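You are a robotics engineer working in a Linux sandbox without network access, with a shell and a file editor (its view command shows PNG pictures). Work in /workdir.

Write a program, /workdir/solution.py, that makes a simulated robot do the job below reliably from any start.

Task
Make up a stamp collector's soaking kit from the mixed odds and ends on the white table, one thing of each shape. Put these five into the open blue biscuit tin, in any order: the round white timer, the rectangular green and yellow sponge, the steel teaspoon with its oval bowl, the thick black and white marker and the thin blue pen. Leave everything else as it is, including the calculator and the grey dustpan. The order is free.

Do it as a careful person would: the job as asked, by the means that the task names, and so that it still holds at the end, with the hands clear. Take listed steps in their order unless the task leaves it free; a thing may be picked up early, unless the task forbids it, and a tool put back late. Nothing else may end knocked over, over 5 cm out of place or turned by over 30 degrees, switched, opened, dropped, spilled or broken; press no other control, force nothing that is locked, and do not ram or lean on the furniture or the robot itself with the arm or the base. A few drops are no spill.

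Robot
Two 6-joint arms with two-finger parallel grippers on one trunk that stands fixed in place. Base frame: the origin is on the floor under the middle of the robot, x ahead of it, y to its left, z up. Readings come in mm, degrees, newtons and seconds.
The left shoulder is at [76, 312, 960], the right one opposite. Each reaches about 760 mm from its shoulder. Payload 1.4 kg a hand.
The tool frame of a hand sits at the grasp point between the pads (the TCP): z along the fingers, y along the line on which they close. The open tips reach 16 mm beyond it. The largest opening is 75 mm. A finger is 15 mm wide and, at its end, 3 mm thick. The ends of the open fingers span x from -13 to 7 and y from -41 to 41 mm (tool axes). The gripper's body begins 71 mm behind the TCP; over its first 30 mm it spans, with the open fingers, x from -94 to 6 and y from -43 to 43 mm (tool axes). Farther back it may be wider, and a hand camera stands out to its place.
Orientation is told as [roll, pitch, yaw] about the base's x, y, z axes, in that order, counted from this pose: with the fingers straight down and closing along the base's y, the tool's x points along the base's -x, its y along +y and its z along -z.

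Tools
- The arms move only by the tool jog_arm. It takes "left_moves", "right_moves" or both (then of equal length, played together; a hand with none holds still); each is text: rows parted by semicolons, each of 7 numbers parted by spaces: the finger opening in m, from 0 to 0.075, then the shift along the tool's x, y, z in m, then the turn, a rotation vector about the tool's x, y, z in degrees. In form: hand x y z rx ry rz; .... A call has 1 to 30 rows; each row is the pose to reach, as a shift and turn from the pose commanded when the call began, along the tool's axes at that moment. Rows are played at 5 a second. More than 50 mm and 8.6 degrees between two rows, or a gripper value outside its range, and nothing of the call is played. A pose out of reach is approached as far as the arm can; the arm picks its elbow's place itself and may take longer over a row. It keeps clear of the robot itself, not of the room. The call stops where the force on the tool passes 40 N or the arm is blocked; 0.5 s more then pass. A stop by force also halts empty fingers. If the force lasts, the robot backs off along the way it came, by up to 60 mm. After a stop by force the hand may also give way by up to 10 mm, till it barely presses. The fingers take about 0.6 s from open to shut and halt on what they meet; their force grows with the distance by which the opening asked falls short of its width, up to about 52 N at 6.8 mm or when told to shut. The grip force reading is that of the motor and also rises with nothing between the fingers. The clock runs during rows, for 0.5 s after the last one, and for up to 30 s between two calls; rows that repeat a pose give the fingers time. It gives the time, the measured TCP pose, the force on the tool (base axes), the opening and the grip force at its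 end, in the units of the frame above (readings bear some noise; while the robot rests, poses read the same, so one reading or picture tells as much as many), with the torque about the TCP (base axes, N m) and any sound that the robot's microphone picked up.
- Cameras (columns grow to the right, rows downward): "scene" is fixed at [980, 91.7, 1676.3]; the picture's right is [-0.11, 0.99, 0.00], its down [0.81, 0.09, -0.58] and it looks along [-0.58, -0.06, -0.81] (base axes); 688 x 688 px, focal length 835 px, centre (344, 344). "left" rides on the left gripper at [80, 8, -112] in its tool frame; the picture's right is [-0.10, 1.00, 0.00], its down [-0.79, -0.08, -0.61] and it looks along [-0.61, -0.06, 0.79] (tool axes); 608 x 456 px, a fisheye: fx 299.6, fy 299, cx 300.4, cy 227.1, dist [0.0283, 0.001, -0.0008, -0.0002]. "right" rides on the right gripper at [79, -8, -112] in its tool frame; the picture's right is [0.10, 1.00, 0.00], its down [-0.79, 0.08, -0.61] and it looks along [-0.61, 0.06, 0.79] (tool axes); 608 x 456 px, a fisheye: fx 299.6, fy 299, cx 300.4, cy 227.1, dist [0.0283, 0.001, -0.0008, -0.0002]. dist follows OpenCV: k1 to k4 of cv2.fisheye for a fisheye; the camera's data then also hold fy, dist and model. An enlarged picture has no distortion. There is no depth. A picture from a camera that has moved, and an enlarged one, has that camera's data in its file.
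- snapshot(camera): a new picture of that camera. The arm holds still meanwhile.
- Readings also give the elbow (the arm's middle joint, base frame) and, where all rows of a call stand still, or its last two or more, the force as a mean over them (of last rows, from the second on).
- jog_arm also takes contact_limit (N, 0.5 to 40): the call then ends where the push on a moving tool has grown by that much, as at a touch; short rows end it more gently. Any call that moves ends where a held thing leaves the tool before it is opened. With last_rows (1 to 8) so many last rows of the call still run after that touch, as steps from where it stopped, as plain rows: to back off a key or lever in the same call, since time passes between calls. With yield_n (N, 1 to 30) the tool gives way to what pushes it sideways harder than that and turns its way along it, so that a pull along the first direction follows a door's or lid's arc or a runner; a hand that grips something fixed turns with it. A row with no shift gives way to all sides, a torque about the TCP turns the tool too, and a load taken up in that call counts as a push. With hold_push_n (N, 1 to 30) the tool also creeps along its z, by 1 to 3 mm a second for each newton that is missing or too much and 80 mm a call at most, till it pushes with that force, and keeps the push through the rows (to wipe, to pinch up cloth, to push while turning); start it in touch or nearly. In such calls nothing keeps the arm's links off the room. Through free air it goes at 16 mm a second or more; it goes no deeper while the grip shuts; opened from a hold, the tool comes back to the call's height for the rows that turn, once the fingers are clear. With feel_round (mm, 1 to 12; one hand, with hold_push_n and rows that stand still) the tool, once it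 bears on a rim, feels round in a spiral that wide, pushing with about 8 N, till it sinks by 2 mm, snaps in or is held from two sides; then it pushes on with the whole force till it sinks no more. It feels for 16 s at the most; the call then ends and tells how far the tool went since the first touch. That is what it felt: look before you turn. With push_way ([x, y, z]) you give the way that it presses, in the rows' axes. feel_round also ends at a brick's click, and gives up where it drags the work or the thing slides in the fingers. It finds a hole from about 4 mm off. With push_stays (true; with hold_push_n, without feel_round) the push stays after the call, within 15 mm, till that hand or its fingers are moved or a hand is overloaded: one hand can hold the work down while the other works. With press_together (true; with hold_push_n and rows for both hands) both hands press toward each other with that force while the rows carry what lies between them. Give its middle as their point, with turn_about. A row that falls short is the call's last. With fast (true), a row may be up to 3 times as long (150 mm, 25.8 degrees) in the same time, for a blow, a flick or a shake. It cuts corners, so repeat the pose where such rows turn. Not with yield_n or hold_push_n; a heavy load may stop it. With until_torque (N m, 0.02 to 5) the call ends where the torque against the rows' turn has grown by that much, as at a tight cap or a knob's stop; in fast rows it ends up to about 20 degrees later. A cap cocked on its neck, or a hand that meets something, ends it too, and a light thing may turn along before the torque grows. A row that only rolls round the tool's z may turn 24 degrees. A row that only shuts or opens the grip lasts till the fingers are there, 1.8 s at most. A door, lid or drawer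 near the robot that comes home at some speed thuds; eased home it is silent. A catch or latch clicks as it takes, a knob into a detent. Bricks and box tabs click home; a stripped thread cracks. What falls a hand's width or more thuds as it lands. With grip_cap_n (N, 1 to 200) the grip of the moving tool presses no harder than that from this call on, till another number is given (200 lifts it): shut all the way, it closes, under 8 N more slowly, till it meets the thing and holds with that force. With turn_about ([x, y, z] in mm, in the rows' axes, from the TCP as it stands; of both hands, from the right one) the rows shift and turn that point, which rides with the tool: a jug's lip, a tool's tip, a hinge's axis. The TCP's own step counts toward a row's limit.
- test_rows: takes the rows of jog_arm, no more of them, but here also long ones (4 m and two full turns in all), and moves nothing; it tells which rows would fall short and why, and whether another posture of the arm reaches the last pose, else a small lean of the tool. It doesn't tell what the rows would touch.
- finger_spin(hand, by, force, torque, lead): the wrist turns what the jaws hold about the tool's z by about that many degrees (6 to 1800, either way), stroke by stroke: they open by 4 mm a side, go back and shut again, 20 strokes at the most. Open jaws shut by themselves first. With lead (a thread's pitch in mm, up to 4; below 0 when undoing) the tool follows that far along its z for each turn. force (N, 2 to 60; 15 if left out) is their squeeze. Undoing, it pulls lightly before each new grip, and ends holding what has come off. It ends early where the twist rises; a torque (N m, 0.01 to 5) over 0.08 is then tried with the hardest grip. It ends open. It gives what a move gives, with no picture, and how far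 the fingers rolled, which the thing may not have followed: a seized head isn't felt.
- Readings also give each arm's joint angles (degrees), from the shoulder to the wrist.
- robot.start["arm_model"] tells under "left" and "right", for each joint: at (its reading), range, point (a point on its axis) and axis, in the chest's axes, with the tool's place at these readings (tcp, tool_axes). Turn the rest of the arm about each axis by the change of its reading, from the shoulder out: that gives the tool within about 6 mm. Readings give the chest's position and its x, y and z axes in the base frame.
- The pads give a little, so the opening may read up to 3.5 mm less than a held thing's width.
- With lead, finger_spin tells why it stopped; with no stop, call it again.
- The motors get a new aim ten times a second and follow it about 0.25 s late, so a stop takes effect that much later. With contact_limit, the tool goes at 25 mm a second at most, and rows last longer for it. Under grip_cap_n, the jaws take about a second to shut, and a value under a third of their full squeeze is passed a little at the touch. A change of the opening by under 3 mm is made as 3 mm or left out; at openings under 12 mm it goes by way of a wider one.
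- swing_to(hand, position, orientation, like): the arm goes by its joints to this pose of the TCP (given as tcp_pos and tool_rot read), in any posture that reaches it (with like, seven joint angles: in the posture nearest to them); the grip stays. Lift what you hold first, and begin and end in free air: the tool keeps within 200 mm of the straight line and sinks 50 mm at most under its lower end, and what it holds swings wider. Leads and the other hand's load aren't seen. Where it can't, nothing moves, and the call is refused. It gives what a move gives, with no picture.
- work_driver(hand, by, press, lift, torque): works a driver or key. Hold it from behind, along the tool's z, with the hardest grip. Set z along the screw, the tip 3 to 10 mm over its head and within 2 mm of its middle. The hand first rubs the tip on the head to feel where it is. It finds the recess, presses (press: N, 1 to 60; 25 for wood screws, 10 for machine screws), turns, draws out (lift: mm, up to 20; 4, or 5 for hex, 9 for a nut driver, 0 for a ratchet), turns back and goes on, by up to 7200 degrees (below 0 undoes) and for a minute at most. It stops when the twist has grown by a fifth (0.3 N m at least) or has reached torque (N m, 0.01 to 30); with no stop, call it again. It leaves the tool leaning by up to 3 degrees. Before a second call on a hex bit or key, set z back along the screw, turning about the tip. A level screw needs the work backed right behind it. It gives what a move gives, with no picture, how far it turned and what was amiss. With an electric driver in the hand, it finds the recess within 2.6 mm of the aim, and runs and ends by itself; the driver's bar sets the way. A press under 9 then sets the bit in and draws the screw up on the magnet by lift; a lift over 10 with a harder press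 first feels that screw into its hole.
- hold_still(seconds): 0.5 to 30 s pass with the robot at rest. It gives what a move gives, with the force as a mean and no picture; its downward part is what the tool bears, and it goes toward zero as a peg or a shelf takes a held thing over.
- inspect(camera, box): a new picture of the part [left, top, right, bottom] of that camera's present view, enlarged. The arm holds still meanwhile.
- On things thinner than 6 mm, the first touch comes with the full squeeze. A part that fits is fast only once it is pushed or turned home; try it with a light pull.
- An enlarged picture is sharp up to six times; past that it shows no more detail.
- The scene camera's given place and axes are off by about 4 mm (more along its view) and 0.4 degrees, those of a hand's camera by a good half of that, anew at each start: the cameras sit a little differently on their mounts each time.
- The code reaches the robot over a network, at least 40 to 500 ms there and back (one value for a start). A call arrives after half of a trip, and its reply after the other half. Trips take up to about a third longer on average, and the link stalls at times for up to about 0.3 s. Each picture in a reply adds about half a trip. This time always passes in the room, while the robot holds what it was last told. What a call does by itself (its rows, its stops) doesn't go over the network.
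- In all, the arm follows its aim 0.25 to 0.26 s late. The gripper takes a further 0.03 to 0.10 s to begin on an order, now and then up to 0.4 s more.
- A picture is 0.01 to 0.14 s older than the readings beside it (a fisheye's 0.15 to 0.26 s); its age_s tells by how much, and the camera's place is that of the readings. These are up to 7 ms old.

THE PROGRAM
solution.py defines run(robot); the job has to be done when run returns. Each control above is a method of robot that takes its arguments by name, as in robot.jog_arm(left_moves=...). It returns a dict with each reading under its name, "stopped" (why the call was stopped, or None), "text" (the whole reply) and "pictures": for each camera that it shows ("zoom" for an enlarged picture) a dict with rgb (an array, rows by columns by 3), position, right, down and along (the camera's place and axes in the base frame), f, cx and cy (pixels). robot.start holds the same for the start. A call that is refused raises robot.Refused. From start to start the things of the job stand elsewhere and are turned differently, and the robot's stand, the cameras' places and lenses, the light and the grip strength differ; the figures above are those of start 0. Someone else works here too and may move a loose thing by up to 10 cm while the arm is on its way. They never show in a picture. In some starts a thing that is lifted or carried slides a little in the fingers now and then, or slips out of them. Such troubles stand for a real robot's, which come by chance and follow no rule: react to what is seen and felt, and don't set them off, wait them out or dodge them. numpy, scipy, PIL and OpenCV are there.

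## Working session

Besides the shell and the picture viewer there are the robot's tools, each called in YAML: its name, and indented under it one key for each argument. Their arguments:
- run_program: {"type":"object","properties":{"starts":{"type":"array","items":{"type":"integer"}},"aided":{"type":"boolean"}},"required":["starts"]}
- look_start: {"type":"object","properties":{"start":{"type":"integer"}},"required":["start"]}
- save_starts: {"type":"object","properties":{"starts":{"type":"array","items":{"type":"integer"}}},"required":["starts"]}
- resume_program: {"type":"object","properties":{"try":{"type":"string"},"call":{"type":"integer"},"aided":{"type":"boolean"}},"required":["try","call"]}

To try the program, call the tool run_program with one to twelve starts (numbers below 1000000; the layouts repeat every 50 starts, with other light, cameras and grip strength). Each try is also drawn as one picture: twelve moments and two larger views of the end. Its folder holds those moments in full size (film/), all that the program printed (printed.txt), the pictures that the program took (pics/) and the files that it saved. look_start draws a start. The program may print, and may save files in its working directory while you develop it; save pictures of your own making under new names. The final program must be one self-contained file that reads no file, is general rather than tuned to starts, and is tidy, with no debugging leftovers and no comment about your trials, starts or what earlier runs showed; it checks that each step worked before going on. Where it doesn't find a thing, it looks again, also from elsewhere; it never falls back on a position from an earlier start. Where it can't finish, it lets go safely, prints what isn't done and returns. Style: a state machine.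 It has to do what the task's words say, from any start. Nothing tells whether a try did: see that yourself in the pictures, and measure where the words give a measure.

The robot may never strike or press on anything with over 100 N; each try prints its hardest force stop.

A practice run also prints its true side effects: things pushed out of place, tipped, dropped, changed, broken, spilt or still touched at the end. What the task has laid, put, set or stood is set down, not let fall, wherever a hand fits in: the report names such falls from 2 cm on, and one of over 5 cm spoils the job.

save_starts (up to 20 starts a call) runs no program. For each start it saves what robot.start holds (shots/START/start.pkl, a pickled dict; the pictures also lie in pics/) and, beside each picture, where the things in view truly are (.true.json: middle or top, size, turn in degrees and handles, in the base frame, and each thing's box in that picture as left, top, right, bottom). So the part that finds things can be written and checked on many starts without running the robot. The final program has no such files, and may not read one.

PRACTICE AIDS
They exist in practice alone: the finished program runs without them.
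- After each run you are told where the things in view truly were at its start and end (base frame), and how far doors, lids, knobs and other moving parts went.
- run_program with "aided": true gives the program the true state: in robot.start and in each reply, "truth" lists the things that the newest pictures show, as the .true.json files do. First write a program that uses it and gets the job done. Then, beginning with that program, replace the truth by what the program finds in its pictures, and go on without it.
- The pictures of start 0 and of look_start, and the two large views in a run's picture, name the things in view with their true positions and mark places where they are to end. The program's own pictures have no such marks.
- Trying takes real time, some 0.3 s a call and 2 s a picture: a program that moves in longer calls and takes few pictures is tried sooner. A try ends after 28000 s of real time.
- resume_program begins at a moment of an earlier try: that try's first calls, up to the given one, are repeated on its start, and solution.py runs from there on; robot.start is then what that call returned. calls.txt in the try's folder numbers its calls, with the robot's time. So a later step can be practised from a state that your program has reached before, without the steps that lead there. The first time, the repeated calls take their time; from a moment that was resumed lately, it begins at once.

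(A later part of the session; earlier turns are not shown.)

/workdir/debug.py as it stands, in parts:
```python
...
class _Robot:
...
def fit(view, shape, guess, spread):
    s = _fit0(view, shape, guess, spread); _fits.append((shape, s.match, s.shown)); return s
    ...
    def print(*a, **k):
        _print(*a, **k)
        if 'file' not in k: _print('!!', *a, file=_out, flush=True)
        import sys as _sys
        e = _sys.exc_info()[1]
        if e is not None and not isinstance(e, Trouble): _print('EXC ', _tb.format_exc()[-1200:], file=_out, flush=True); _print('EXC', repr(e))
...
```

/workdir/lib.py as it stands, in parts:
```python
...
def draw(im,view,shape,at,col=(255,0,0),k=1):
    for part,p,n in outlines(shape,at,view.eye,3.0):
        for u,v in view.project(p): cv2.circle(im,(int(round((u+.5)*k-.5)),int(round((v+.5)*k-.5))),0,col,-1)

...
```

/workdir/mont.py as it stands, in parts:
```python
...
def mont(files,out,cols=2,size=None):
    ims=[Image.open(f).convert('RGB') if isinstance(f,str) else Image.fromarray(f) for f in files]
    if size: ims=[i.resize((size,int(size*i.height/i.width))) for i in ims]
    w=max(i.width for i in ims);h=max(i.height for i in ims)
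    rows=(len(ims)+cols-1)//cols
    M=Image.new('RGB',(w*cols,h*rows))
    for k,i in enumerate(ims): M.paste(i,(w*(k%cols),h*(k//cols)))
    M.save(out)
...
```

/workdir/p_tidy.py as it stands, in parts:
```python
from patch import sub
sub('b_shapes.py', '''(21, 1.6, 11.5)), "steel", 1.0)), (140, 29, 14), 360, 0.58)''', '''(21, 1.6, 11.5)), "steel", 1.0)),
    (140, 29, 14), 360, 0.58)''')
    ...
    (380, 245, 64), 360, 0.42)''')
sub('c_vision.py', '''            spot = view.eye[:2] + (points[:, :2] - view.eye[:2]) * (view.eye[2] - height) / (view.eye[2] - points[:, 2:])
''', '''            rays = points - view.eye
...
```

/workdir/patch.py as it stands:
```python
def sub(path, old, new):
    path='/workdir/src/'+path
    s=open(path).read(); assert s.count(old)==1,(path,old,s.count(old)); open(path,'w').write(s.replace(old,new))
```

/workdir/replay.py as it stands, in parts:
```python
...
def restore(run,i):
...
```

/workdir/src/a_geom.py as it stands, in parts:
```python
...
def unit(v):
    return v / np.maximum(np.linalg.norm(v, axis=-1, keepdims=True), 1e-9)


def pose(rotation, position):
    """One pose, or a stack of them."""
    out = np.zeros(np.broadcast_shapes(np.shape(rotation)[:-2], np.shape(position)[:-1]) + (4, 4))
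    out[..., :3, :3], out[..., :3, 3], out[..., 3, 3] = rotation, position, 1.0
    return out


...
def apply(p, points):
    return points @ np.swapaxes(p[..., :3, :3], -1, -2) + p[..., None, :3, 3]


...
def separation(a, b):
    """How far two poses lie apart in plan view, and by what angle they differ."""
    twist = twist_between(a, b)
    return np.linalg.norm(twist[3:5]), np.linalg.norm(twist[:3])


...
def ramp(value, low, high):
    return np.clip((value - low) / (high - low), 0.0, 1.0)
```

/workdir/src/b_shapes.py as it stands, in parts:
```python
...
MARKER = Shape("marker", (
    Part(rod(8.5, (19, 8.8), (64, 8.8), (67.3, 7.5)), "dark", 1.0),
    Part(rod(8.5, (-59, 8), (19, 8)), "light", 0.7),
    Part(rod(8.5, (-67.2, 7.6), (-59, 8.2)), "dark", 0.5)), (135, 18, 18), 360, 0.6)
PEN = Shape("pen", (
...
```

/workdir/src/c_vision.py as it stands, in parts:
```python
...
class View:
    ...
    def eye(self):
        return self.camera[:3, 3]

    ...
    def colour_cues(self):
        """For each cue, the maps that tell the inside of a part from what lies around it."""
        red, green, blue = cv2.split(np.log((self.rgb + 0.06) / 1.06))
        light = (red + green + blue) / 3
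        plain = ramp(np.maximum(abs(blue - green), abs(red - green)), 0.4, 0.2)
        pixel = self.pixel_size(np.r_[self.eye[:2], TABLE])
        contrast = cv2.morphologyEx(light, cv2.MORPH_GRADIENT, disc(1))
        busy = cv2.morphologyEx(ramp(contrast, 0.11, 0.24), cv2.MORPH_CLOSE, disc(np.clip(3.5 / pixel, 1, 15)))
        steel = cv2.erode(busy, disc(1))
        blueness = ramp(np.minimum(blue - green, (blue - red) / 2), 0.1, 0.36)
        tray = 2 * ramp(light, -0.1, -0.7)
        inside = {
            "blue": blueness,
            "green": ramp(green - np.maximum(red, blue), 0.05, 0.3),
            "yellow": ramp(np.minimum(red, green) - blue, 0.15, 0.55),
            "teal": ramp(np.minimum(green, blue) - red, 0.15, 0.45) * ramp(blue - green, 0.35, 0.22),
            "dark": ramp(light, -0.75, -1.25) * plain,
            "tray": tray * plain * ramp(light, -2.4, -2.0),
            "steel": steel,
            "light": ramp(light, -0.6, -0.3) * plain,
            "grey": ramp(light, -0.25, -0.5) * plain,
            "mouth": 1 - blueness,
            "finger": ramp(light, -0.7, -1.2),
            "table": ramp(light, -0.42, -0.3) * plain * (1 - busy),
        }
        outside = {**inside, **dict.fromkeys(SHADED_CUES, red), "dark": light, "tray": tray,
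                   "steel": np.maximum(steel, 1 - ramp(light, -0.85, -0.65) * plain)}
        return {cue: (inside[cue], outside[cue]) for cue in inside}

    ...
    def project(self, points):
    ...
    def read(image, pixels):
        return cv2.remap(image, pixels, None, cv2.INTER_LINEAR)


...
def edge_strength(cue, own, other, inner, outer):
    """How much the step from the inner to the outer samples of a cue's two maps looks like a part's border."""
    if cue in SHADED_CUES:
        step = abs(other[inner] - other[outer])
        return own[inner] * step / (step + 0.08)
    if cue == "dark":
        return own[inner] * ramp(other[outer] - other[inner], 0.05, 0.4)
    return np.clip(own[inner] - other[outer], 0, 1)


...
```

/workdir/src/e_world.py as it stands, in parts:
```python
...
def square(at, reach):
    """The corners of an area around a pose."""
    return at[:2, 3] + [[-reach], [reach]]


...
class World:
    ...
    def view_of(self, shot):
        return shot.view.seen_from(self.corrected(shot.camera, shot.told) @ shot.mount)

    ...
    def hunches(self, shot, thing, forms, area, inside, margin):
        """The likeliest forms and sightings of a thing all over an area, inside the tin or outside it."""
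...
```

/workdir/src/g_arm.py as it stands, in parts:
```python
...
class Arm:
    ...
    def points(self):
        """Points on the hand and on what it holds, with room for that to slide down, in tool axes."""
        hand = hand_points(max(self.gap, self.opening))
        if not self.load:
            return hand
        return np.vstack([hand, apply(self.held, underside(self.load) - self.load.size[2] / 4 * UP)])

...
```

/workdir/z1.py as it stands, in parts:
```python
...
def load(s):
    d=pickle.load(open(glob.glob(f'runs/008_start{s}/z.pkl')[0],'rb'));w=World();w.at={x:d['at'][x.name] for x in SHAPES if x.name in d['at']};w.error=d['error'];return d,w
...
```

```bash
cd /workdir && cat debug.py replay.py lib.py mk_marker_set.py brief.sh mont.py
```

```text
# ================= development wrapper (not part of the final program)
import time as _time, traceback as _tb, pickle as _pk
np.set_printoptions(suppress=True, linewidth=200, precision=1)
_out = None; _job = None; _truth = {}; _n = [0]; _shots = []
def _log(*a): print(*a, file=_out, flush=True)
_NAMES={'biscuit tin':TIN,'kitchen timer':TIMER,'sponge':SPONGE,'marker pen':MARKER,'pen':PEN,'teaspoon':SPOON}
class _Robot:
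    def __init__(s, r): s.r = r; s.start = r.start; s.Refused = r.Refused
    def __getattr__(s, name):
        def call(**kw):
            rep = getattr(s.r, name)(**kw); _n[0] += 1
            for t in rep.get('truth') or []:
                if t['name'] in _NAMES and 'centre' in t: _truth[_NAMES[t['name']]] = t
            s.last = rep
            if rep.get('stopped'): _log('   STOP', rep['stopped'], '|', rep['text'][:400].replace('\n',' '))
            elif 'sound' in rep.get('text','') or 'heard' in rep.get('text',''): _log('   SOUND', [l for l in rep['text'].split('\n') if 'sound' in l or 'heard' in l])
            return rep
        return call
def _wrap(cls, name, after=None, before=None):
    f = getattr(cls, name)
    def g(self, *a, **k):
        m = before(self, *a, **k) if before else None
        r = f(self, *a, **k)
        if after: after(self, r, m, *a, **k)
        return r
    setattr(cls, name, g)
for _s in State:
    if _s is not State.DONE:
        _wrap(Job, _s.name.lower(), before=lambda j, _s=_s: _log(f'[{_n[0]}] {_s.name} {j.thing.name if j.thing else ""}'))
def _desc(side, tool): return 'xyz %s post %s slack %.0f' % (tool[:3,3].round(), posture(side, tool)[3:].round(), _job.world.slack(side, tool))
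_wrap(Job, 'choose', after=lambda j, r, m: _log('   grip', j.thing.name, j.chosen_grip.side, 'cost %.1f' % j.chosen_grip.cost, j.goals[0].name, _desc(j.arm.side, j.chosen_grip.tool), 'bank %.0f open %.0f standoff %.0f' % (np.degrees(np.arcsin(j.chosen_grip.tool[2,1])), j.chosen_grip.opening, j.chosen_grip.standoff)) if r is State.APPROACH else None)
def _after_carry(j, r, m):
    if r is State.SET_DOWN:
        c=j.world.at[TIN][:3,3]; q=apply(inverse(flat_pose(*c[:2],754,bearing('right',c))),j.place.at[None,:3,3])[0]
        _log('   place cost %.1f fall %.0f' % (j.place.cost, j.place.fall), q.round() if j.goals[0] is Goal.TIN else j.goals[0].name, _desc(j.arm.side, j.place.tool))
_wrap(Job, 'carry', after=_after_carry)
_wrap(Arm, 'travel', after=lambda a, r, m, goal: _log('   travel miss', twist_between(a.tool, goal), 'goal post', a.posture_for(goal).round(), 'slack %.0f' % a.world.slack(a.side, goal), 'now', posture(a.side, a.reading).round(), 'J', a.robot.last.get(a.side + '_joint angles')))
_steps = []
def _after_lower(a, r, m, goal, over, *up):
    d = twist_between(goal, a.tool)
    _log('   lower', ' '.join(_steps), '-> left %.1f' % r, 'lat(tool)', goal[:3,:3].T @ np.r_[d[3:5],0], 'rot', goal[:3,:3].T @ d[:3], 'F', a.robot.last.get(a.side+'_force'), 'at', a.tool[:3,3].round())
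_wrap(Arm, 'lower', after=_after_lower, before=lambda a, *r: _steps.clear())
_wrap(Arm, 'glide', before=lambda a, tool, *r: a.tool[2,3], after=lambda a, r, m, tool, *x: _steps.append('%.0f/%.0f' % (m - a.tool[2,3], m - tool[2,3])))
_wrap(Arm, 'set_fingers', after=lambda a, r, m, o, **k: _log('   fingers', o, '->', a.gap, 'force', a.robot.last.get(a.side+'_finger_force'), 'moved', twist_between(m, a.tool)[3:]), before=lambda a, *r, **k: a.tool)
_fits = []
_fit0 = fit
def fit(view, shape, guess, spread):
    s = _fit0(view, shape, guess, spread); _fits.append((shape, s.match, s.shown)); return s
def _after_load(a, r, m, view):
    _log('   held', twist_between(m, a.held), 'match %.2f shown %.2f' % max((f[1:] for f in _fits), key=lambda f: f[0]*min(f[1],.7)), 'n', len(_fits), 'gap', a.gap)
_wrap(Arm, 'find_load', before=lambda a, v: (_fits.clear(), a.held.copy())[1], after=_after_load)
def _before_obs(w, shot, wanted=(), inside=()):
    _fits.clear()
    arm = _job.arms.get(shot.camera) if _job else None
    _shots.append(dict(camera=shot.camera, picture=shot.view.picture, told=shot.told, mount=shot.mount, open=shot.view.open > .5, wanted=[s.name for s in wanted], inside=[s.name for s in inside],
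        at={k.name: v.copy() for k, v in w.at.items()}, error={k: v.copy() for k, v in w.error.items()}, cov=w.covariance.copy(), bare=w.bare.copy(),
        form={k.name: ((k,) + OTHER_FORMS.get(k, ())).index(v) for k, v in w.form.items()}, touched=[k.name for k in w.touched], load=arm.load.name if arm and arm.load else None, held=arm.held if arm else None, gap=arm.gap if arm else None, truth={k.name: v for k, v in _truth.items()}))
def _after_obs(w, seen, m, shot, wanted=(), inside=()):
    best = {}
    for s, mt, sh in _fits: best[s] = max(best.get(s, (0, 0)), (mt, sh), key=lambda f: f[0]*min(f[1],.7))
    _log('   look#%d' % (len(_shots)-1), shot.camera, ' '.join(('+' if s in [w.form[x] for x in seen] else '-') + s.name[:4] + ('' if s in SHAPES else '*') + '%.2f/%.1f' % b for s, b in best.items()), 'err', w.error[shot.camera], 'TRUE tin %s' % _truth[TIN]['centre'] if TIN in _truth else '')
    v = w.view_of(shot); im = v.picture['rgb'].copy(); im[v.open < .5] //= 2
    arm = _job.arms.get(shot.camera)
    todo = [(w.form[s], at, (0,255,0) if s in seen else (255,0,0)) for s, at in w.at.items()] + ([(arm.load, arm.tool @ arm.held, (255,255,0))] if arm and arm.load else [])
    for s, at, col in todo:
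        for o in outlines(s, at, v.eye, 3.0):
            for x, y in np.clip(v.project(o.points), -9, 2000): cv2.circle(im, (int(round(x)), int(round(y))), 0, col, -1)
    cv2.putText(im, str(len(_shots)-1), (4, 20), 0, .7, (255,255,0), 2)
    cv2.imwrite('look%03d.jpg' % (len(_shots)-1), im[..., ::-1], [1, 92])
_wrap(World, 'relocate', before=lambda w, shot, shape, form, g: _log('   reloc', shape.name + ('' if form is shape else ' FORM%s' % (form.size,)), g.pose[:3,3].round(), 'was', w.at[shape][:3,3].round() if shape in w.at else None, '%.2f/%.1f' % (g.match, g.shown), 'zoom' if 'model' not in shot.view.picture and shot.view.picture['f'] != _job.robot.start['pictures']['scene']['f'] else ''))
def _after_hangs(w, r, m, shot, thing, tips):
    lift = tips[:,2].min() + 8 - w.at[thing][2,3] - 31
    _log('   hangs', r, 'lift %.0f' % lift, 'at z %.0f' % w.at[thing][2,3], ' '.join('%.2f/%.1f' % f[1:] for f in _fits), 'TRUE %s' % _truth[thing]['centre'] if thing in _truth else '')
    cv2.imwrite('hang%03d.jpg' % _n[0], shot.view.picture['rgb'][..., ::-1], [1, 92])
_wrap(World, 'hangs', before=lambda *a: _fits.clear(), after=_after_hangs)
_wrap(World, 'observe', before=_before_obs, after=_after_obs)
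_print = print
def run(robot):
    global _out, _job, print
    _out = open('out.txt', 'w'); _truth.clear(); _shots.clear(); _n[0] = 0; t0 = _time.process_time()
    def print(*a, **k):
        _print(*a, **k)
        if 'file' not in k: _print('!!', *a, file=_out, flush=True)
        import sys as _sys
        e = _sys.exc_info()[1]
        if e is not None and not isinstance(e, Trouble): _print('EXC ', _tb.format_exc()[-1200:], file=_out, flush=True); _print('EXC', repr(e))
    _job = None
    try:
        _job = Job(_Robot(robot)); _job.run()
    except Exception:
        print(_tb.format_exc()[-1200:])
    _log('cpu %.0f s, calls %d' % (_time.process_time() - t0, _n[0]))
    _pk.dump(_shots, open('shots.pkl', 'wb'))
from lib import *
BY={s.name:s for s in SHAPES}
def restore(run,i):
    s=pickle.load(open(f'runs/{run}/shots.pkl','rb'))[i] if isinstance(run,str) else run[i]
    w=World();w.at={BY[k]:v.copy() for k,v in s['at'].items()};w.error={k:v.copy() for k,v in s['error'].items()};w.covariance=s['cov'].copy();w.bare=s['bare'].copy()
    for k,i in s.get('form',{}).items(): w.form[BY[k]]=((BY[k],)+OTHER_FORMS.get(BY[k],()))[i]
    w.touched={BY[k] for k in s.get('touched',())}
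    v=View(s['picture'])
    if s['camera']!='scene': v=v.seen_from(s['mount']);v.open=s['open'].astype('f4')
    return w,Shot(s['camera'],v,s['told'],s['mount'],None),s
import glob,pickle,json,time,sys
for f in sorted(glob.glob('/workdir/src/[a-z]_*.py')): exec(compile(open(f).read(),f,'exec'))
np.set_printoptions(suppress=True,linewidth=200,precision=1)
NAMES={'biscuit tin':TIN,'kitchen timer':TIMER,'sponge':SPONGE,'marker pen':MARKER,'pen':PEN,'teaspoon':SPOON,'dustpan':PAN,'funnel':FUNNEL}
def truth_poses(things):
    T={}
    for t in things:
        s=NAMES.get(t['name'])
        if s is None: continue
        c=t.get('centre',t.get('top'))
        if s is SPONGE:
            k=np.array(t['corners']); e=k[1]-k[0]
            if np.linalg.norm(e)<75: e=k[2]-k[1]
            T[s]=flat_pose(c[0],c[1],t['top_z']-32,np.degrees(np.arctan2(e[1],e[0])))
        elif s is PAN:
            y=t['yaw']+180; T[s]=flat_pose(c[0]-18*np.cos(np.radians(y)),c[1]-18*np.sin(np.radians(y)),750,y)
        elif s in (TIN,FUNNEL): T[s]=flat_pose(c[0],c[1],750,0)
        else: T[s]=flat_pose(c[0],c[1],{MARKER:c[2]-10,TIMER:c[2]-17}.get(s,t['foot_top_z'][0]),t['yaw'])@pose(np.eye(3),[0,1.2 if s in(MARKER,PEN) else 0,0])
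    return T
def start_truth(s):
    th=[]
    for c in ['left','right','scene']: th+=json.load(open(f'/workdir/shots/{s}/pics/000_{c}.true.json'))['things']
    T=truth_poses(th)
    if PAN not in T: T[PAN]=flat_pose(T[MARKER][0,3]-1.2,T[MARKER][1,3],750,0)
    return T
def draw(im,view,shape,at,col=(255,0,0),k=1):
    for part,p,n in outlines(shape,at,view.eye,3.0):
        for u,v in view.project(p): cv2.circle(im,(int(round((u+.5)*k-.5)),int(round((v+.5)*k-.5))),0,col,-1)

def read_pose(reply, side):
    return pose(turn("xyz", reply[f"{side}_tool_rot"]) @ FINGERS_DOWN, reply[f"{side}_tcp_pos"])
def hand_shot0(st,h,pic=None,off=None):
    v=View(pic or st['pictures'][h]);rd=read_pose(st,h);m=inverse(rd)@v.camera;g=st[h+'_finger_gap']
    if off is None: off=finger_offset(v.seen_from(m),g)
    m=shifted(m,-off);v=v.seen_from(m)
    for b in hand_bodies(g): v.block(b)
    return Shot(h,v,rd,m,None)
def scene_shot(p):
    v=View(p);return Shot('scene',v,v.camera,np.eye(4),None)
def body(s,at): return s.points(at)
from replay import *
import os
out=[]
for f in sorted(glob.glob('runs/0[45]*/shots.pkl')):
    try: S=pickle.load(open(f,'rb'))
    except Exception as e: continue
    run=f.split('/')[1]
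    if run[:3] in ('050','051','052'): continue
    for i,s in enumerate(S):
        t=s.get('truth',{}).get('marker pen')
        if not t or 'marker' not in s['wanted'] or s['load'] or 'biscuit tin' not in s['at']: continue
        c=np.array(t['centre'])
        if c[2]>766 or np.hypot(*(c[:2]-s['at']['biscuit tin'][:2,3]))<110: continue
        if s['camera']=='scene' : continue
        w,sh,_=restore(S,i); v=w.view_of(sh)
        at=flat_pose(c[0],c[1],w.floor(c),t['yaw'])
        if v.shows(MARKER.points(np.eye(4)),at)<.3 or v.pixel_size(c)>1.2: continue
        s=dict(s); s['bare']=np.zeros((1,1),bool); s['open']=s['open']; s['run']=run; s['i']=i; s['true']=at
        out.append(s)
print(len(out)); pickle.dump(out,open('/tmp/marker_set.pkl','wb'))
#!/bin/bash
# brief.sh run [from-pattern] : compact log
grep -v "fingers [1-9]" /workdir/runs/$1/out.txt | sed 's/ err \[.*//; s/ lat(tool).*F / F /; s/  */ /g' | cut -c1-170
import sys
from PIL import Image
def mont(files,out,cols=2,size=None):
    ims=[Image.open(f).convert('RGB') if isinstance(f,str) else Image.fromarray(f) for f in files]
    if size: ims=[i.resize((size,int(size*i.height/i.width))) for i in ims]
    w=max(i.width for i in ims);h=max(i.height for i in ims)
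    rows=(len(ims)+cols-1)//cols
    M=Image.new('RGB',(w*cols,h*rows))
    for k,i in enumerate(ims): M.paste(i,(w*(k%cols),h*(k//cols)))
    M.save(out)
if __name__=='__main__':
    mont(sys.argv[3:],'/workdir/pics/m.png',int(sys.argv[1]),int(sys.argv[2]) or None)
```

```bash
cd /workdir && cp final_048.py solution.py && sed -i "s/get('marker pen')/get('marker')/" mk_marker_set.py && ls runs | sed 's/_.*//' | uniq -c | tail -20 && du -sh runs && time python3 mk_marker_set.py; ls -la /tmp/marker_set.pkl
```

```text
     12 033
     12 034
      1 035
      1 036
      1 037
      1 038
      1 039
      1 040
      1 041
     12 042
     10 043
      1 044
     12 045
     12 046
     12 047
     10 048
      1 050
      1 051
      1 052
      8 053
15G	runs
346
-rw-r--r-- 1 agent agent 397113404 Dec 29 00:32 /tmp/marker_set.pkl
real	0m13.708s
user	0m10.663s
sys	0m1.734s
```

```bash
cd /workdir && df -h /workdir /tmp | cat && cat > t_mset.py <<'EOF'
from replay import *
from collections import Counter
S=pickle.load(open('/tmp/marker_set.pkl','rb'))
print(Counter(s['run'][:3] for s in S))
# for each: fit from truth; cap lightness; barrel lightness; view angle
rows=[]
for k,s in enumerate(S):
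    w,sh,_=restore(S,k); v=w.view_of(sh)
    at=s['true']@pose(np.eye(3),[0,1.2,0])
    f=fit(v,MARKER,at,np.array([3,3,8,8,8,3.]))
    f=fit(v,MARKER,f.pose,np.array([3,3,8,8,8,3.]))
    L=np.log((v.rgb+.06)/1.06).mean(2)
    def lv(xs):
        p=apply(f.pose,np.c_[xs,np.zeros(len(xs)),np.full(len(xs),8.5)]); px=v.project(p)[None]
        o=v.read(v.open,px)[0]>.9
        return np.median(v.read(L,px)[0][o]) if o.any() else np.nan
    ray=unit(f.pose[:3,3]-v.eye)
    rows.append((k,s['run'],s['i'],f.match,f.shown,lv(np.linspace(25,62,10)),lv(np.linspace(-50,10,10)),lv(np.linspace(-65,-61,3)),np.degrees(np.arccos(ray@f.pose[:3,0])),np.linalg.norm(f.pose[:3,3]-v.eye),separation(at,f.pose)[0]))
pickle.dump(rows,open('/tmp/mrows.pkl','wb'))
for r in sorted(rows,key=lambda r:r[3])[:70]: print('%3d %s #%d match %.2f shown %.2f cap %.2f barrel %.2f plug %.2f ang %.0f dist %.0f off %.0f'%r)
EOF
time python3 t_mset.py
```

```text
Filesystem      Size  Used Avail Use% Mounted on
/dev/vda        252G   17G   65G  21% /
/dev/vda        252G   17G   65G  21% /
Counter({'053': 121, '042': 82, '046': 70, '047': 67, '040': 3, '041': 3})
116 046_start33 #31 match 0.06 shown 1.00 cap -0.49 barrel -0.39 plug -0.26 ang 40 dist 181 off 9
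195 047_start80 #32 match 0.06 shown 1.00 cap -0.24 barrel 0.01 plug 0.03 ang 35 dist 192 off 17
275 053_start195 #54 match 0.08 shown 0.90 cap -0.10 barrel 0.14 plug 0.12 ang 42 dist 247 off 22
318 053_start245 #58 match 0.13 shown 1.00 cap -0.09 barrel 0.11 plug 0.16 ang 40 dist 221 off 15
278 053_start195 #57 match 0.13 shown 1.00 cap -0.78 barrel -0.33 plug -0.32 ang 25 dist 213 off 1
276 053_start195 #55 match 0.14 shown 1.00 cap -0.09 barrel 0.10 plug 0.06 ang 31 dist 252 off 5
271 053_start195 #47 match 0.17 shown 1.00 cap -0.95 barrel -1.00 plug -1.30 ang 50 dist 226 off 11
193 047_start80 #28 match 0.19 shown 1.00 cap -0.60 barrel -0.47 plug -0.43 ang 52 dist 180 off 6
 41 042_start219 #39 match 0.23 shown 1.00 cap -0.27 barrel -0.23 plug -0.13 ang 62 dist 183 off 4
127 046_start83 #34 match 0.23 shown 0.91 cap -0.53 barrel -0.27 plug -0.34 ang 44 dist 166 off 3
248 053_start142 #54 match 0.27 shown 1.00 cap 0.13 barrel 0.06 plug -1.54 ang 21 dist 178 off 6
290 053_start237 #44 match 0.28 shown 1.00 cap 0.11 barrel -0.01 plug -1.50 ang 21 dist 163 off 4
175 047_start187 #36 match 0.28 shown 1.00 cap 0.04 barrel 0.04 plug -1.49 ang 23 dist 153 off 1
285 053_start237 #39 match 0.29 shown 1.00 cap 0.11 barrel 0.00 plug -1.52 ang 22 dist 161 off 5
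307 053_start245 #47 match 0.29 shown 1.00 cap -0.01 barrel 0.03 plug -1.48 ang 23 dist 153 off 8
293 053_start237 #47 match 0.29 shown 1.00 cap 0.09 barrel 0.07 plug -1.50 ang 22 dist 167 off 2
 39 042_start219 #35 match 0.29 shown 0.96 cap -1.04 barrel -1.10 plug -1.02 ang 70 dist 223 off 5
 30 042_start207 #48 match 0.30 shown 1.00 cap -0.57 barrel -0.02 plug -1.64 ang 28 dist 157 off 14
270 053_start195 #46 match 0.31 shown 1.00 cap -1.15 barrel -0.61 plug -1.46 ang 53 dist 247 off 13
245 053_start142 #51 match 0.31 shown 1.00 cap -0.03 barrel 0.09 plug -1.47 ang 24 dist 160 off 4
  6 042_start173 #30 match 0.31 shown 0.93 cap -0.93 barrel -0.99 plug -0.88 ang 59 dist 229 off 12
138 046_start87 #31 match 0.32 shown 1.00 cap 0.04 barrel 0.04 plug -1.53 ang 22 dist 154 off 4
229 053_start142 #35 match 0.32 shown 1.00 cap 0.05 barrel -0.02 plug -1.49 ang 23 dist 157 off 6
189 047_start520 #31 match 0.32 shown 1.00 cap -0.29 barrel 0.17 plug -1.21 ang 64 dist 188 off 8
274 053_start195 #53 match 0.34 shown 1.00 cap -0.79 barrel -0.01 plug -0.83 ang 26 dist 172 off 8
261 053_start195 #37 match 0.34 shown 1.00 cap -1.13 barrel -0.02 plug -1.60 ang 54 dist 207 off 3
  0 040_start117 #0 match 0.34 shown 1.00 cap -1.29 barrel -0.30 plug -1.82 ang 67 dist 213 off 5
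304 053_start245 #44 match 0.34 shown 1.00 cap 0.00 barrel 0.02 plug -1.50 ang 23 dist 153 off 7
141 046_start87 #34 match 0.35 shown 1.00 cap 0.03 barrel 0.05 plug -1.60 ang 23 dist 152 off 4
236 053_start142 #42 match 0.35 shown 1.00 cap -0.05 barrel 0.06 plug -1.48 ang 24 dist 159 off 3
 33 042_start207 #51 match 0.36 shown 1.00 cap -0.70 barrel -0.05 plug -1.55 ang 29 dist 154 off 15
242 053_start142 #48 match 0.36 shown 1.00 cap -0.01 barrel -0.04 plug -1.56 ang 24 dist 159 off 5
 23 042_start207 #39 match 0.36 shown 0.94 cap -1.13 barrel -0.29 plug -0.67 ang 35 dist 159 off 5
172 047_start187 #33 match 0.37 shown 1.00 cap 0.00 barrel 0.07 plug -1.54 ang 24 dist 150 off 5
147 046_start87 #40 match 0.37 shown 1.00 cap -0.34 barrel 0.01 plug -1.55 ang 24 dist 152 off 8
298 053_start245 #38 match 0.37 shown 1.00 cap 0.05 barrel 0.06 plug -1.52 ang 22 dist 155 off 7
319 053_start245 #59 match 0.38 shown 1.00 cap -0.02 barrel 0.02 plug -1.50 ang 23 dist 154 off 8
239 053_start142 #45 match 0.38 shown 1.00 cap -0.06 barrel -0.06 plug -1.50 ang 24 dist 156 off 7
301 053_start245 #41 match 0.38 shown 1.00 cap 0.02 barrel 0.05 plug -1.50 ang 23 dist 152 off 6
233 053_start142 #39 match 0.38 shown 1.00 cap 0.03 barrel 0.03 plug -1.49 ang 24 dist 159 off 5
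334 053_start92 #42 match 0.40 shown 1.00 cap -0.49 barrel 0.06 plug -1.52 ang 27 dist 175 off 7
326 053_start287 #42 match 0.40 shown 1.00 cap -0.04 barrel 0.06 plug -1.57 ang 24 dist 151 off 4
313 053_start245 #53 match 0.41 shown 1.00 cap 0.01 barrel 0.04 plug -1.54 ang 23 dist 154 off 7
144 046_start87 #37 match 0.41 shown 1.00 cap 0.01 barrel -0.00 plug -1.55 ang 23 dist 150 off 5
316 053_start245 #56 match 0.42 shown 1.00 cap -0.02 barrel 0.07 plug -1.49 ang 24 dist 153 off 12
337 053_start92 #45 match 0.44 shown 1.00 cap -0.07 barrel -0.07 plug -1.53 ang 24 dist 156 off 8
 61 042_start305 #38 match 0.45 shown 1.00 cap -0.66 barrel -0.04 plug -1.54 ang 29 dist 156 off 14
310 053_start245 #50 match 0.45 shown 1.00 cap -0.01 barrel 0.08 plug -1.47 ang 24 dist 155 off 8
287 053_start237 #41 match 0.45 shown 1.00 cap -0.89 barrel 0.10 plug -1.53 ang 30 dist 223 off 11
 40 042_start219 #36 match 0.46 shown 0.82 cap -1.76 barrel -1.39 plug -0.97 ang 57 dist 170 off 2
340 053_start92 #48 match 0.47 shown 1.00 cap -0.76 barrel 0.03 plug -1.50 ang 29 dist 158 off 6
 64 042_start305 #41 match 0.48 shown 1.00 cap -0.71 barrel -0.02 plug -1.53 ang 29 dist 155 off 12
277 053_start195 #56 match 0.48 shown 1.00 cap -0.77 barrel 0.04 plug -1.67 ang 24 dist 201 off 12
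329 053_start287 #45 match 0.48 shown 1.00 cap 0.01 barrel 0.01 plug -1.63 ang 23 dist 152 off 4
249 053_start142 #59 match 0.49 shown 1.00 cap 0.03 barrel -0.07 plug -1.55 ang 19 dist 188 off 16
279 053_start195 #58 match 0.50 shown 1.00 cap -0.68 barrel 0.04 plug -1.65 ang 24 dist 201 off 11
133 046_start85 #29 match 0.52 shown 1.00 cap -0.81 barrel 0.14 plug -1.45 ang 32 dist 157 off 7
190 047_start520 #32 match 0.54 shown 0.85 cap -1.12 barrel 0.25 plug 0.25 ang 145 dist 181 off 8
345 053_start95 #35 match 0.54 shown 1.00 cap -0.74 barrel 0.13 plug -1.48 ang 29 dist 166 off 9
 48 042_start259 #32 match 0.55 shown 1.00 cap -0.63 barrel -0.14 plug -1.88 ang 27 dist 158 off 6
333 053_start92 #41 match 0.56 shown 1.00 cap -0.91 barrel 0.06 plug -1.53 ang 32 dist 196 off 5
280 053_start195 #63 match 0.57 shown 1.00 cap -0.03 barrel -0.02 plug -1.58 ang 21 dist 201 off 19
 27 042_start207 #43 match 0.59 shown 0.86 cap -1.06 barrel -0.06 plug -0.59 ang 47 dist 163 off 7
 43 042_start219 #41 match 0.60 shown 1.00 cap -1.01 barrel 0.08 plug -1.46 ang 33 dist 161 off 9
232 053_start142 #38 match 0.60 shown 1.00 cap -0.95 barrel 0.09 plug -1.49 ang 32 dist 186 off 6
 45 042_start259 #27 match 0.61 shown 1.00 cap -1.04 barrel -0.29 plug -1.39 ang 56 dist 180 off 12
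 92 046_start133 #31 match 0.62 shown 1.00 cap -1.00 barrel -0.00 plug -1.57 ang 33 dist 157 off 2
221 047_start87 #34 match 0.62 shown 0.94 cap -1.23 barrel -0.06 plug -1.44 ang 46 dist 195 off 4
  1 040_start117 #1 match 0.62 shown 0.90 cap -1.19 barrel -0.38 plug -1.61 ang 57 dist 199 off 8
268 053_start195 #44 match 0.63 shown 0.93 cap -0.66 barrel -0.14 plug -1.33 ang 50 dist 200 off 11
real	0m24.757s
user	0m23.071s
sys	0m0.540s
```

```bash
cd /workdir && cat > t_mview.py <<'EOF'
from replay import *
from mont import mont
S=pickle.load(open('/tmp/marker_set.pkl','rb'))
ims=[]
for k in map(int,sys.argv[1:]):
    s=S[k]; w,sh,_=restore(S,k); v=w.view_of(sh)
    at=s['true']@pose(np.eye(3),[0,1.2,0])
    f=fit(v,MARKER,at,np.array([3,3,8,8,8,3.]))
    px=v.project(MARKER.points(at)); c=(px.min(0)+px.max(0))/2
    K=3; im=cv2.resize(v.picture['rgb'],None,fx=K,fy=K,interpolation=cv2.INTER_CUBIC)
    draw(im,v,MARKER,at,(0,255,0),K); draw(im,v,MARKER,f.pose,(255,0,0),K)
    x0,y0=np.clip((c*K-240).astype(int),0,np.array(im.shape[1::-1])-480)
    im=im[y0:y0+480,x0:x0+480].copy(); cv2.putText(im,'%d %.2f'%(k,f.match),(4,20),0,.7,(255,255,0),2); ims.append(im)
mont(ims,'pics/m.png',4)
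EOF
python3 t_mview.py 248 290 175 307 30 274 278 61
```

```text
(no output)
```

View /workdir/pics/m.png

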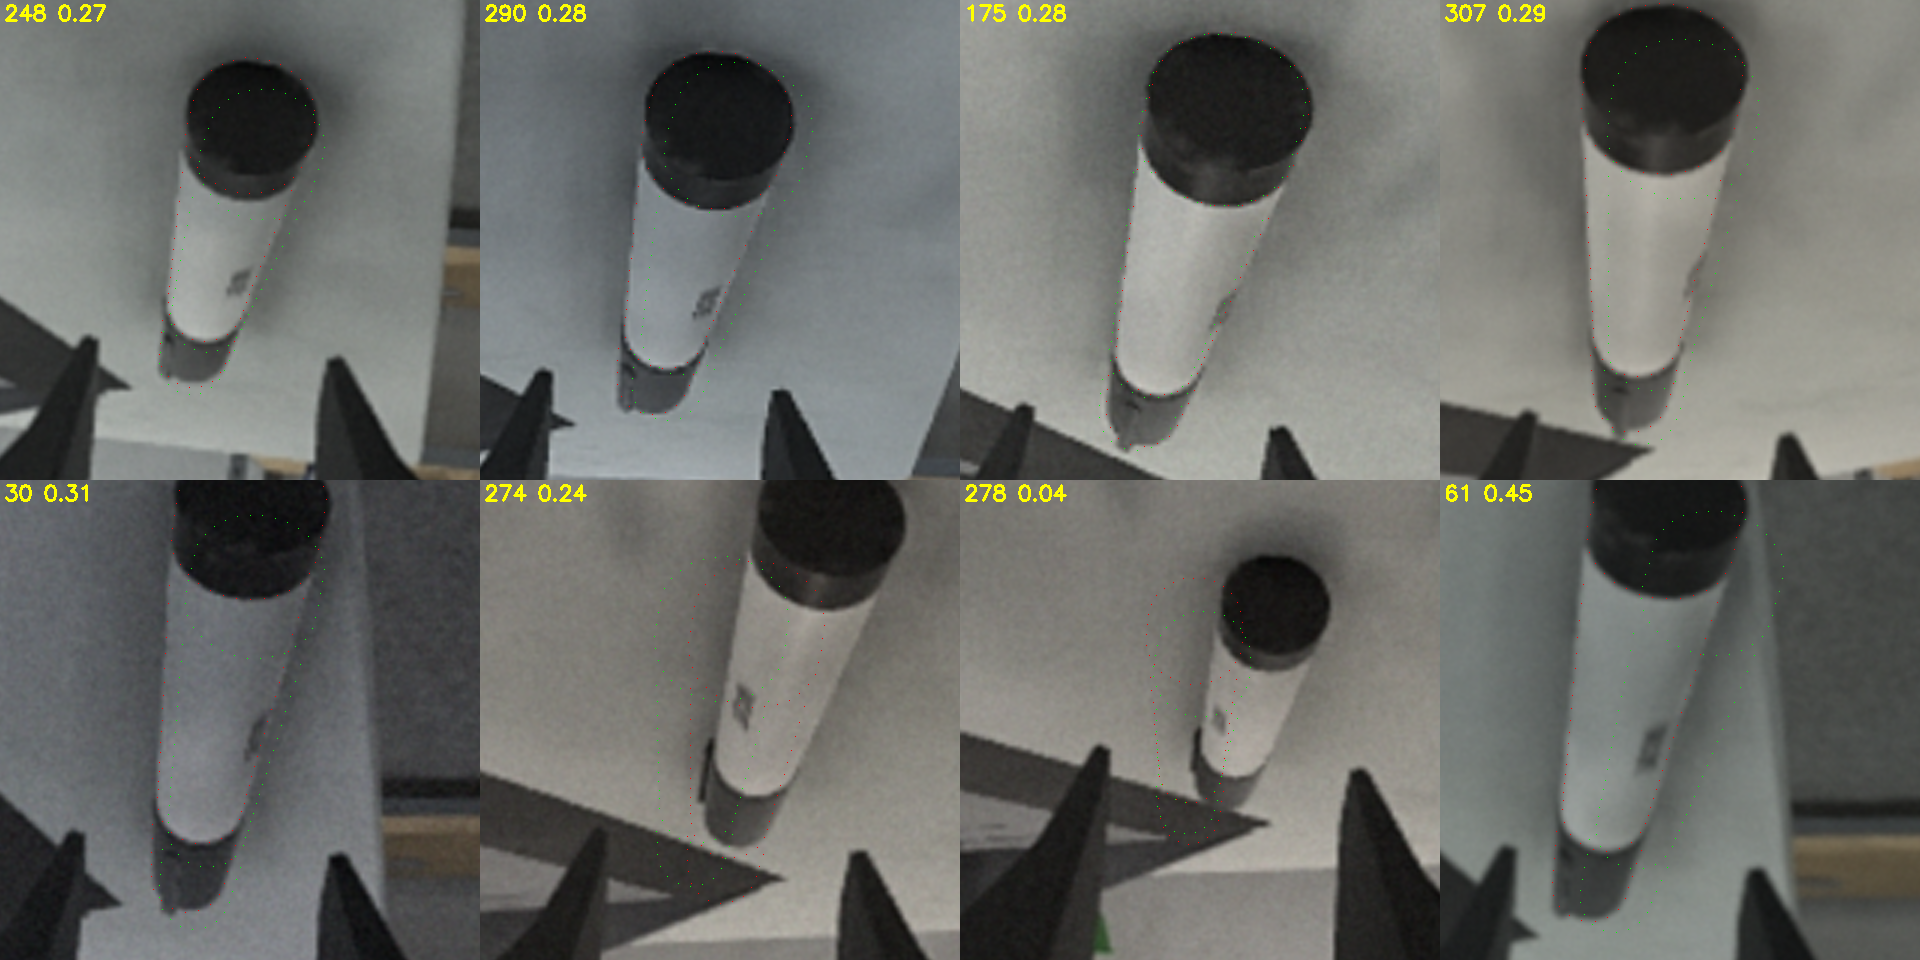

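```bash
cd /workdir && cat test_false.py && cat > t_mcue.py <<'EOF'
from replay import *
import lib
S=pickle.load(open('/tmp/marker_set.pkl','rb'))
part=int(sys.argv[1]); tag=sys.argv[2]
rows=[]
for k,s in enumerate(S):
    if k%2!=part: continue
    w,sh,_=restore(S,k); v=w.view_of(sh)
    at=s['true']@pose(np.eye(3),[0,1.2,0])
    w.at.pop(MARKER,None)
    H=w.hunches(sh,MARKER,(MARKER,),square(at,110),False,-0.45)
    right=[h for _,h in H if separation(h.pose,at)[0]<28 and separation(h.pose,at)[1]<25]
    wrong=[h for _,h in H if not(separation(h.pose,at)[0]<28 and separation(h.pose,at)[1]<25)]
    f=fit(v,MARKER,fit(v,MARKER,at,np.array([3,3,8,8,8,3.])).pose,np.array([3,3,8,8,8,3.]))
    rows.append((k,s['run'],s['i'],f.match,max([h.match for h in right],default=0),max([h.match for h in wrong if h.shown>.4],default=0)))
pickle.dump(rows,open(f'/tmp/mc_{tag}_{part}.pkl','wb'))
EOF
cat > t_mcue_rep.py <<'EOF'
import pickle,sys,numpy as np
for tag in sys.argv[1:]:
    R=sorted(sum((pickle.load(open(f'/tmp/mc_{tag}_{p}.pkl','rb')) for p in (0,1)),[]))
    A=np.array([r[3:] for r in R]); best=A[:,:2].max(1)
    print(tag,'n',len(A),'track>.48',(A[:,0]>.48).sum(),'search>.6',(A[:,1]>.6).sum(),'wrong>.6',(A[:,2]>.6).sum(),'wrong>.48',(A[:,2]>.48).sum(),'wrong wins',((A[:,2]>best)&(A[:,2]>.48)).sum(),'search wrong wins',((A[:,2]>A[:,1])&(A[:,2]>.6)).sum())
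    if tag==sys.argv[-1]:
        for r,b in zip(R,best):
            if b<.6 or r[5]>b-.1 or (r[5]>r[4] and r[5]>.5): print('  %d %s #%d track %.2f right %.2f wrong %.2f'%r)
EOF
(time (OMP_NUM_THREADS=1 python3 t_mcue.py 0 base & OMP_NUM_THREADS=1 python3 t_mcue.py 1 base; wait)) 2>&1 | tail -4; python3 t_mcue_rep.py base
```

```text
from lib import *
# best true match, and best false matches with the true thing masked out
for s in map(int,sys.argv[1:]):
    st=pickle.load(open(f'shots/{s}/start.pkl','rb'));T=start_truth(s);w=World()
    shots=[scene_shot(st['pictures']['scene']),hand_shot0(st,'right'),hand_shot0(st,'left')]
    w.search=lambda shot,thing,area,inside,w=w: next((w.relocate(shot,thing,f,g) or True for f,g in w.hunches(shot,thing,(thing,),area,inside,0)),False)
    for sh in shots: w.observe(sh,[x for x in SHAPES[:-1] if x not in w.at])
    o=f'{s:2d} '+' '.join('%s%.0f'%(x.name[:3],np.linalg.norm(w.at[x][:2,3]-T[x][:2,3])) if x in w.at else x.name[:3]+'--' for x in (TIN,PAN,*KIT[1:]))
    w.at.setdefault(SPOON,T[SPOON])
    for sh in shots:
        for x in KIT[1:]:
            forms=(x,*OTHER_FORMS.get(x,()))
            hs=w.hunches(sh,x,forms,WORK_AREA,False,-.15)
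            if hs and (hs[0][0] is not x or np.linalg.norm(hs[0][1].pose[:2,3]-T[x][:2,3])>16): o+=f' | TOP {sh.camera} {x.name} form{forms.index(hs[0][0])} {hs[0][1].match:.2f}/{hs[0][1].shown:.1f}'
            for f,g in hs:
                if np.linalg.norm(g.pose[:2,3]-T[x][:2,3])>60 and g.beats(f.sure-.1):
                    o+=f' | {sh.camera} {x.name} form{forms.index(f)} {g.match:.2f}/{g.shown:.1f} {g.pose[:2,3].round()}';break
    print(o,flush=True)

real	1m13.919s
user	2m14.552s
sys	0m1.125s
base n 346 track>.48 293 search>.6 296 wrong>.6 113 wrong>.48 225 wrong wins 41 search wrong wins 33
  23 042_start207 #39 track 0.36 right 0.00 wrong 0.22
  27 042_start207 #43 track 0.59 right 0.60 wrong 0.34
  30 042_start207 #48 track 0.30 right 0.00 wrong 0.72
  33 042_start207 #51 track 0.36 right 0.00 wrong 0.59
  42 042_start219 #40 track 0.70 right 0.70 wrong 0.64
  43 042_start219 #41 track 0.60 right 0.61 wrong 0.66
  48 042_start259 #32 track 0.55 right 0.00 wrong 0.47
  61 042_start305 #38 track 0.45 right 0.00 wrong 0.39
  64 042_start305 #41 track 0.48 right 0.00 wrong 0.59
  87 042_start420 #34 track 0.73 right 0.72 wrong 0.65
  91 046_start133 #30 track 0.76 right 0.75 wrong 0.70
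  132 046_start85 #28 track 0.65 right 0.65 wrong 0.60
  133 046_start85 #29 track 0.52 right 0.52 wrong 0.56
  138 046_start87 #31 track 0.32 right 0.00 wrong 0.64
  141 046_start87 #34 track 0.35 right 0.00 wrong 0.66
  144 046_start87 #37 track 0.41 right 0.00 wrong 0.69
  147 046_start87 #40 track 0.37 right 0.00 wrong 0.66
  152 046_start88 #33 track 0.72 right 0.73 wrong 0.71
  172 047_start187 #33 track 0.37 right 0.00 wrong 0.67
  175 047_start187 #36 track 0.28 right 0.00 wrong 0.67
  190 047_start520 #32 track 0.54 right 0.55 wrong 0.27
  221 047_start87 #34 track 0.62 right 0.62 wrong 0.56
  229 053_start142 #35 track 0.32 right 0.00 wrong 0.72
  231 053_start142 #37 track 0.65 right 0.65 wrong 0.57
  232 053_start142 #38 track 0.60 right 0.60 wrong 0.54
  233 053_start142 #39 track 0.38 right 0.00 wrong 0.63
  236 053_start142 #42 track 0.35 right 0.00 wrong 0.65
  239 053_start142 #45 track 0.38 right 0.00 wrong 0.74
  242 053_start142 #48 track 0.36 right 0.00 wrong 0.70
  245 053_start142 #51 track 0.31 right 0.00 wrong 0.63
  248 053_start142 #54 track 0.27 right 0.00 wrong 0.61
  249 053_start142 #59 track 0.49 right 0.00 wrong 0.66
  254 053_start145 #35 track 0.80 right 0.79 wrong 0.76
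  258 053_start195 #33 track 0.69 right 0.70 wrong 0.62
  266 053_start195 #42 track 0.90 right 0.90 wrong 0.90
  274 053_start195 #53 track 0.34 right 0.00 wrong 0.63
  277 053_start195 #56 track 0.48 right 0.00 wrong 0.50
  278 053_start195 #57 track 0.13 right 0.00 wrong 0.52
  279 053_start195 #58 track 0.50 right 0.00 wrong 0.56
  280 053_start195 #63 track 0.57 right 0.56 wrong 0.51
  285 053_start237 #39 track 0.29 right 0.00 wrong 0.64
  287 053_start237 #41 track 0.45 right 0.00 wrong 0.48
  289 053_start237 #43 track 0.64 right 0.64 wrong 0.62
  290 053_start237 #44 track 0.28 right 0.00 wrong 0.61
  293 053_start237 #47 track 0.29 right 0.00 wrong 0.67
  298 053_start245 #38 track 0.37 right 0.00 wrong 0.61
  301 053_start245 #41 track 0.38 right 0.00 wrong 0.67
  304 053_start245 #44 track 0.34 right 0.00 wrong 0.70
  307 053_start245 #47 track 0.29 right 0.00 wrong 0.70
  310 053_start245 #50 track 0.45 right 0.00 wrong 0.70
  313 053_start245 #53 track 0.41 right 0.00 wrong 0.66
  316 053_start245 #56 track 0.42 right 0.00 wrong 0.72
  319 053_start245 #59 track 0.38 right 0.00 wrong 0.67
  326 053_start287 #42 track 0.40 right 0.00 wrong 0.66
  329 053_start287 #45 track 0.48 right 0.00 wrong 0.66
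  333 053_start92 #41 track 0.56 right 0.55 wrong 0.45
  334 053_start92 #42 track 0.40 right 0.00 wrong 0.61
  337 053_start92 #45 track 0.44 right 0.00 wrong 0.73
  340 053_start92 #48 track 0.47 right 0.00 wrong 0.49
  344 053_start95 #34 track 0.70 right 0.70 wrong 0.60
  345 053_start95 #35 track 0.54 right 0.00 wrong 0.60
```

```bash
cd /workdir && cat > t_var.sh <<'EOF'
#!/bin/bash
OMP_NUM_THREADS=1 python3 t_mcue.py 0 $1 & OMP_NUM_THREADS=1 python3 t_mcue.py 1 $1; wait
EOF
chmod +x t_var.sh && cp -r src src_bak_053 && python3 - <<'EOF'
from patch import sub
sub('c_vision.py','''            "dark": ramp(light, -0.75, -1.25) * plain,
''','''            "dark": ramp(light, -0.75, -1.25) * plain,
            "glossy": ramp(light, -0.35, -0.75) * plain,  # black that shines grey when seen at a slant
''')
sub('c_vision.py','''"dark": light, "tray": tray,''','''"dark": light, "glossy": light, "tray": tray,''')
sub('c_vision.py','''    if cue == "dark":''','''    if cue in ("dark", "glossy"):''')
sub('b_shapes.py','''(67.3, 7.5)), "dark", 1.0),''','''(67.3, 7.5)), "glossy", 1.0),''')
EOF
./t_var.sh A; python3 - <<'EOF'
from patch import sub
sub('b_shapes.py','''(19, 8)), "light", 0.7),''','''(19, 8)), "light", 0.6),''')
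sub('b_shapes.py','''(-59, 8.2)), "dark", 0.5)),''','''(-59, 8.2)), "dark", 0.9)),''')
EOF
./t_var.sh B; python3 t_mcue_rep.py base A; python3 t_mcue_rep.py B
```

```text
base n 346 track>.48 293 search>.6 296 wrong>.6 113 wrong>.48 225 wrong wins 41 search wrong wins 33
A n 346 track>.48 325 search>.6 337 wrong>.6 120 wrong>.48 219 wrong wins 2 search wrong wins 1
  23 042_start207 #39 track 0.40 right 0.00 wrong 0.28
  43 042_start219 #41 track 0.73 right 0.73 wrong 0.66
  138 046_start87 #31 track 0.80 right 0.81 wrong 0.72
  144 046_start87 #37 track 0.85 right 0.85 wrong 0.75
  147 046_start87 #40 track 0.89 right 0.00 wrong 0.74
  175 047_start187 #36 track 0.77 right 0.77 wrong 0.72
  221 047_start87 #34 track 0.62 right 0.62 wrong 0.57
  274 053_start195 #53 track 0.37 right 0.00 wrong 0.54
  277 053_start195 #56 track 0.55 right 0.00 wrong 0.51
  278 053_start195 #57 track 0.19 right 0.00 wrong 0.54
  279 053_start195 #58 track 0.58 right 0.00 wrong 0.57
  293 053_start237 #47 track 0.76 right 0.76 wrong 0.67
  298 053_start245 #38 track 0.77 right 0.78 wrong 0.68
  301 053_start245 #41 track 0.80 right 0.81 wrong 0.74
  304 053_start245 #44 track 0.80 right 0.80 wrong 0.74
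  307 053_start245 #47 track 0.79 right 0.79 wrong 0.76
  313 053_start245 #53 track 0.80 right 0.80 wrong 0.73
  319 053_start245 #59 track 0.81 right 0.81 wrong 0.74
B n 346 track>.48 323 search>.6 303 wrong>.6 59 wrong>.48 191 wrong wins 2 search wrong wins 0
  1 040_start117 #1 track 0.43 right 0.35 wrong 0.47
  9 042_start173 #35 track 0.53 right 0.53 wrong 0.39
  10 042_start173 #36 track 0.53 right 0.53 wrong 0.35
  15 042_start205 #36 track 0.97 right 0.00 wrong 0.50
  22 042_start207 #38 track 0.53 right 0.52 wrong 0.46
  23 042_start207 #39 track 0.26 right 0.00 wrong 0.31
  26 042_start207 #42 track 0.39 right 0.00 wrong 0.32
  27 042_start207 #43 track 0.51 right 0.00 wrong 0.37
  38 042_start214 #29 track 0.55 right 0.58 wrong 0.40
  73 042_start355 #31 track 0.60 right 0.00 wrong 0.40
  78 042_start370 #32 track 0.49 right 0.41 wrong 0.22
  102 046_start201 #31 track 0.50 right 0.50 wrong 0.37
  161 047_start137 #56 track 0.57 right 0.57 wrong 0.44
  175 047_start187 #36 track 0.79 right 0.79 wrong 0.70
  190 047_start520 #32 track 0.42 right 0.43 wrong 0.59
  230 053_start142 #36 track 0.99 right 0.00 wrong 0.51
  252 053_start145 #33 track 0.99 right 0.00 wrong 0.50
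  266 053_start195 #42 track 0.90 right 0.90 wrong 0.87
  274 053_start195 #53 track 0.34 right 0.00 wrong 0.58
  301 053_start245 #41 track 0.82 right 0.82 wrong 0.72
  302 053_start245 #42 track 0.97 right 0.00 wrong 0.50
  304 053_start245 #44 track 0.80 right 0.82 wrong 0.73
  307 053_start245 #47 track 0.80 right 0.80 wrong 0.74
  318 053_start245 #58 track 0.10 right 0.00 wrong 0.40
```

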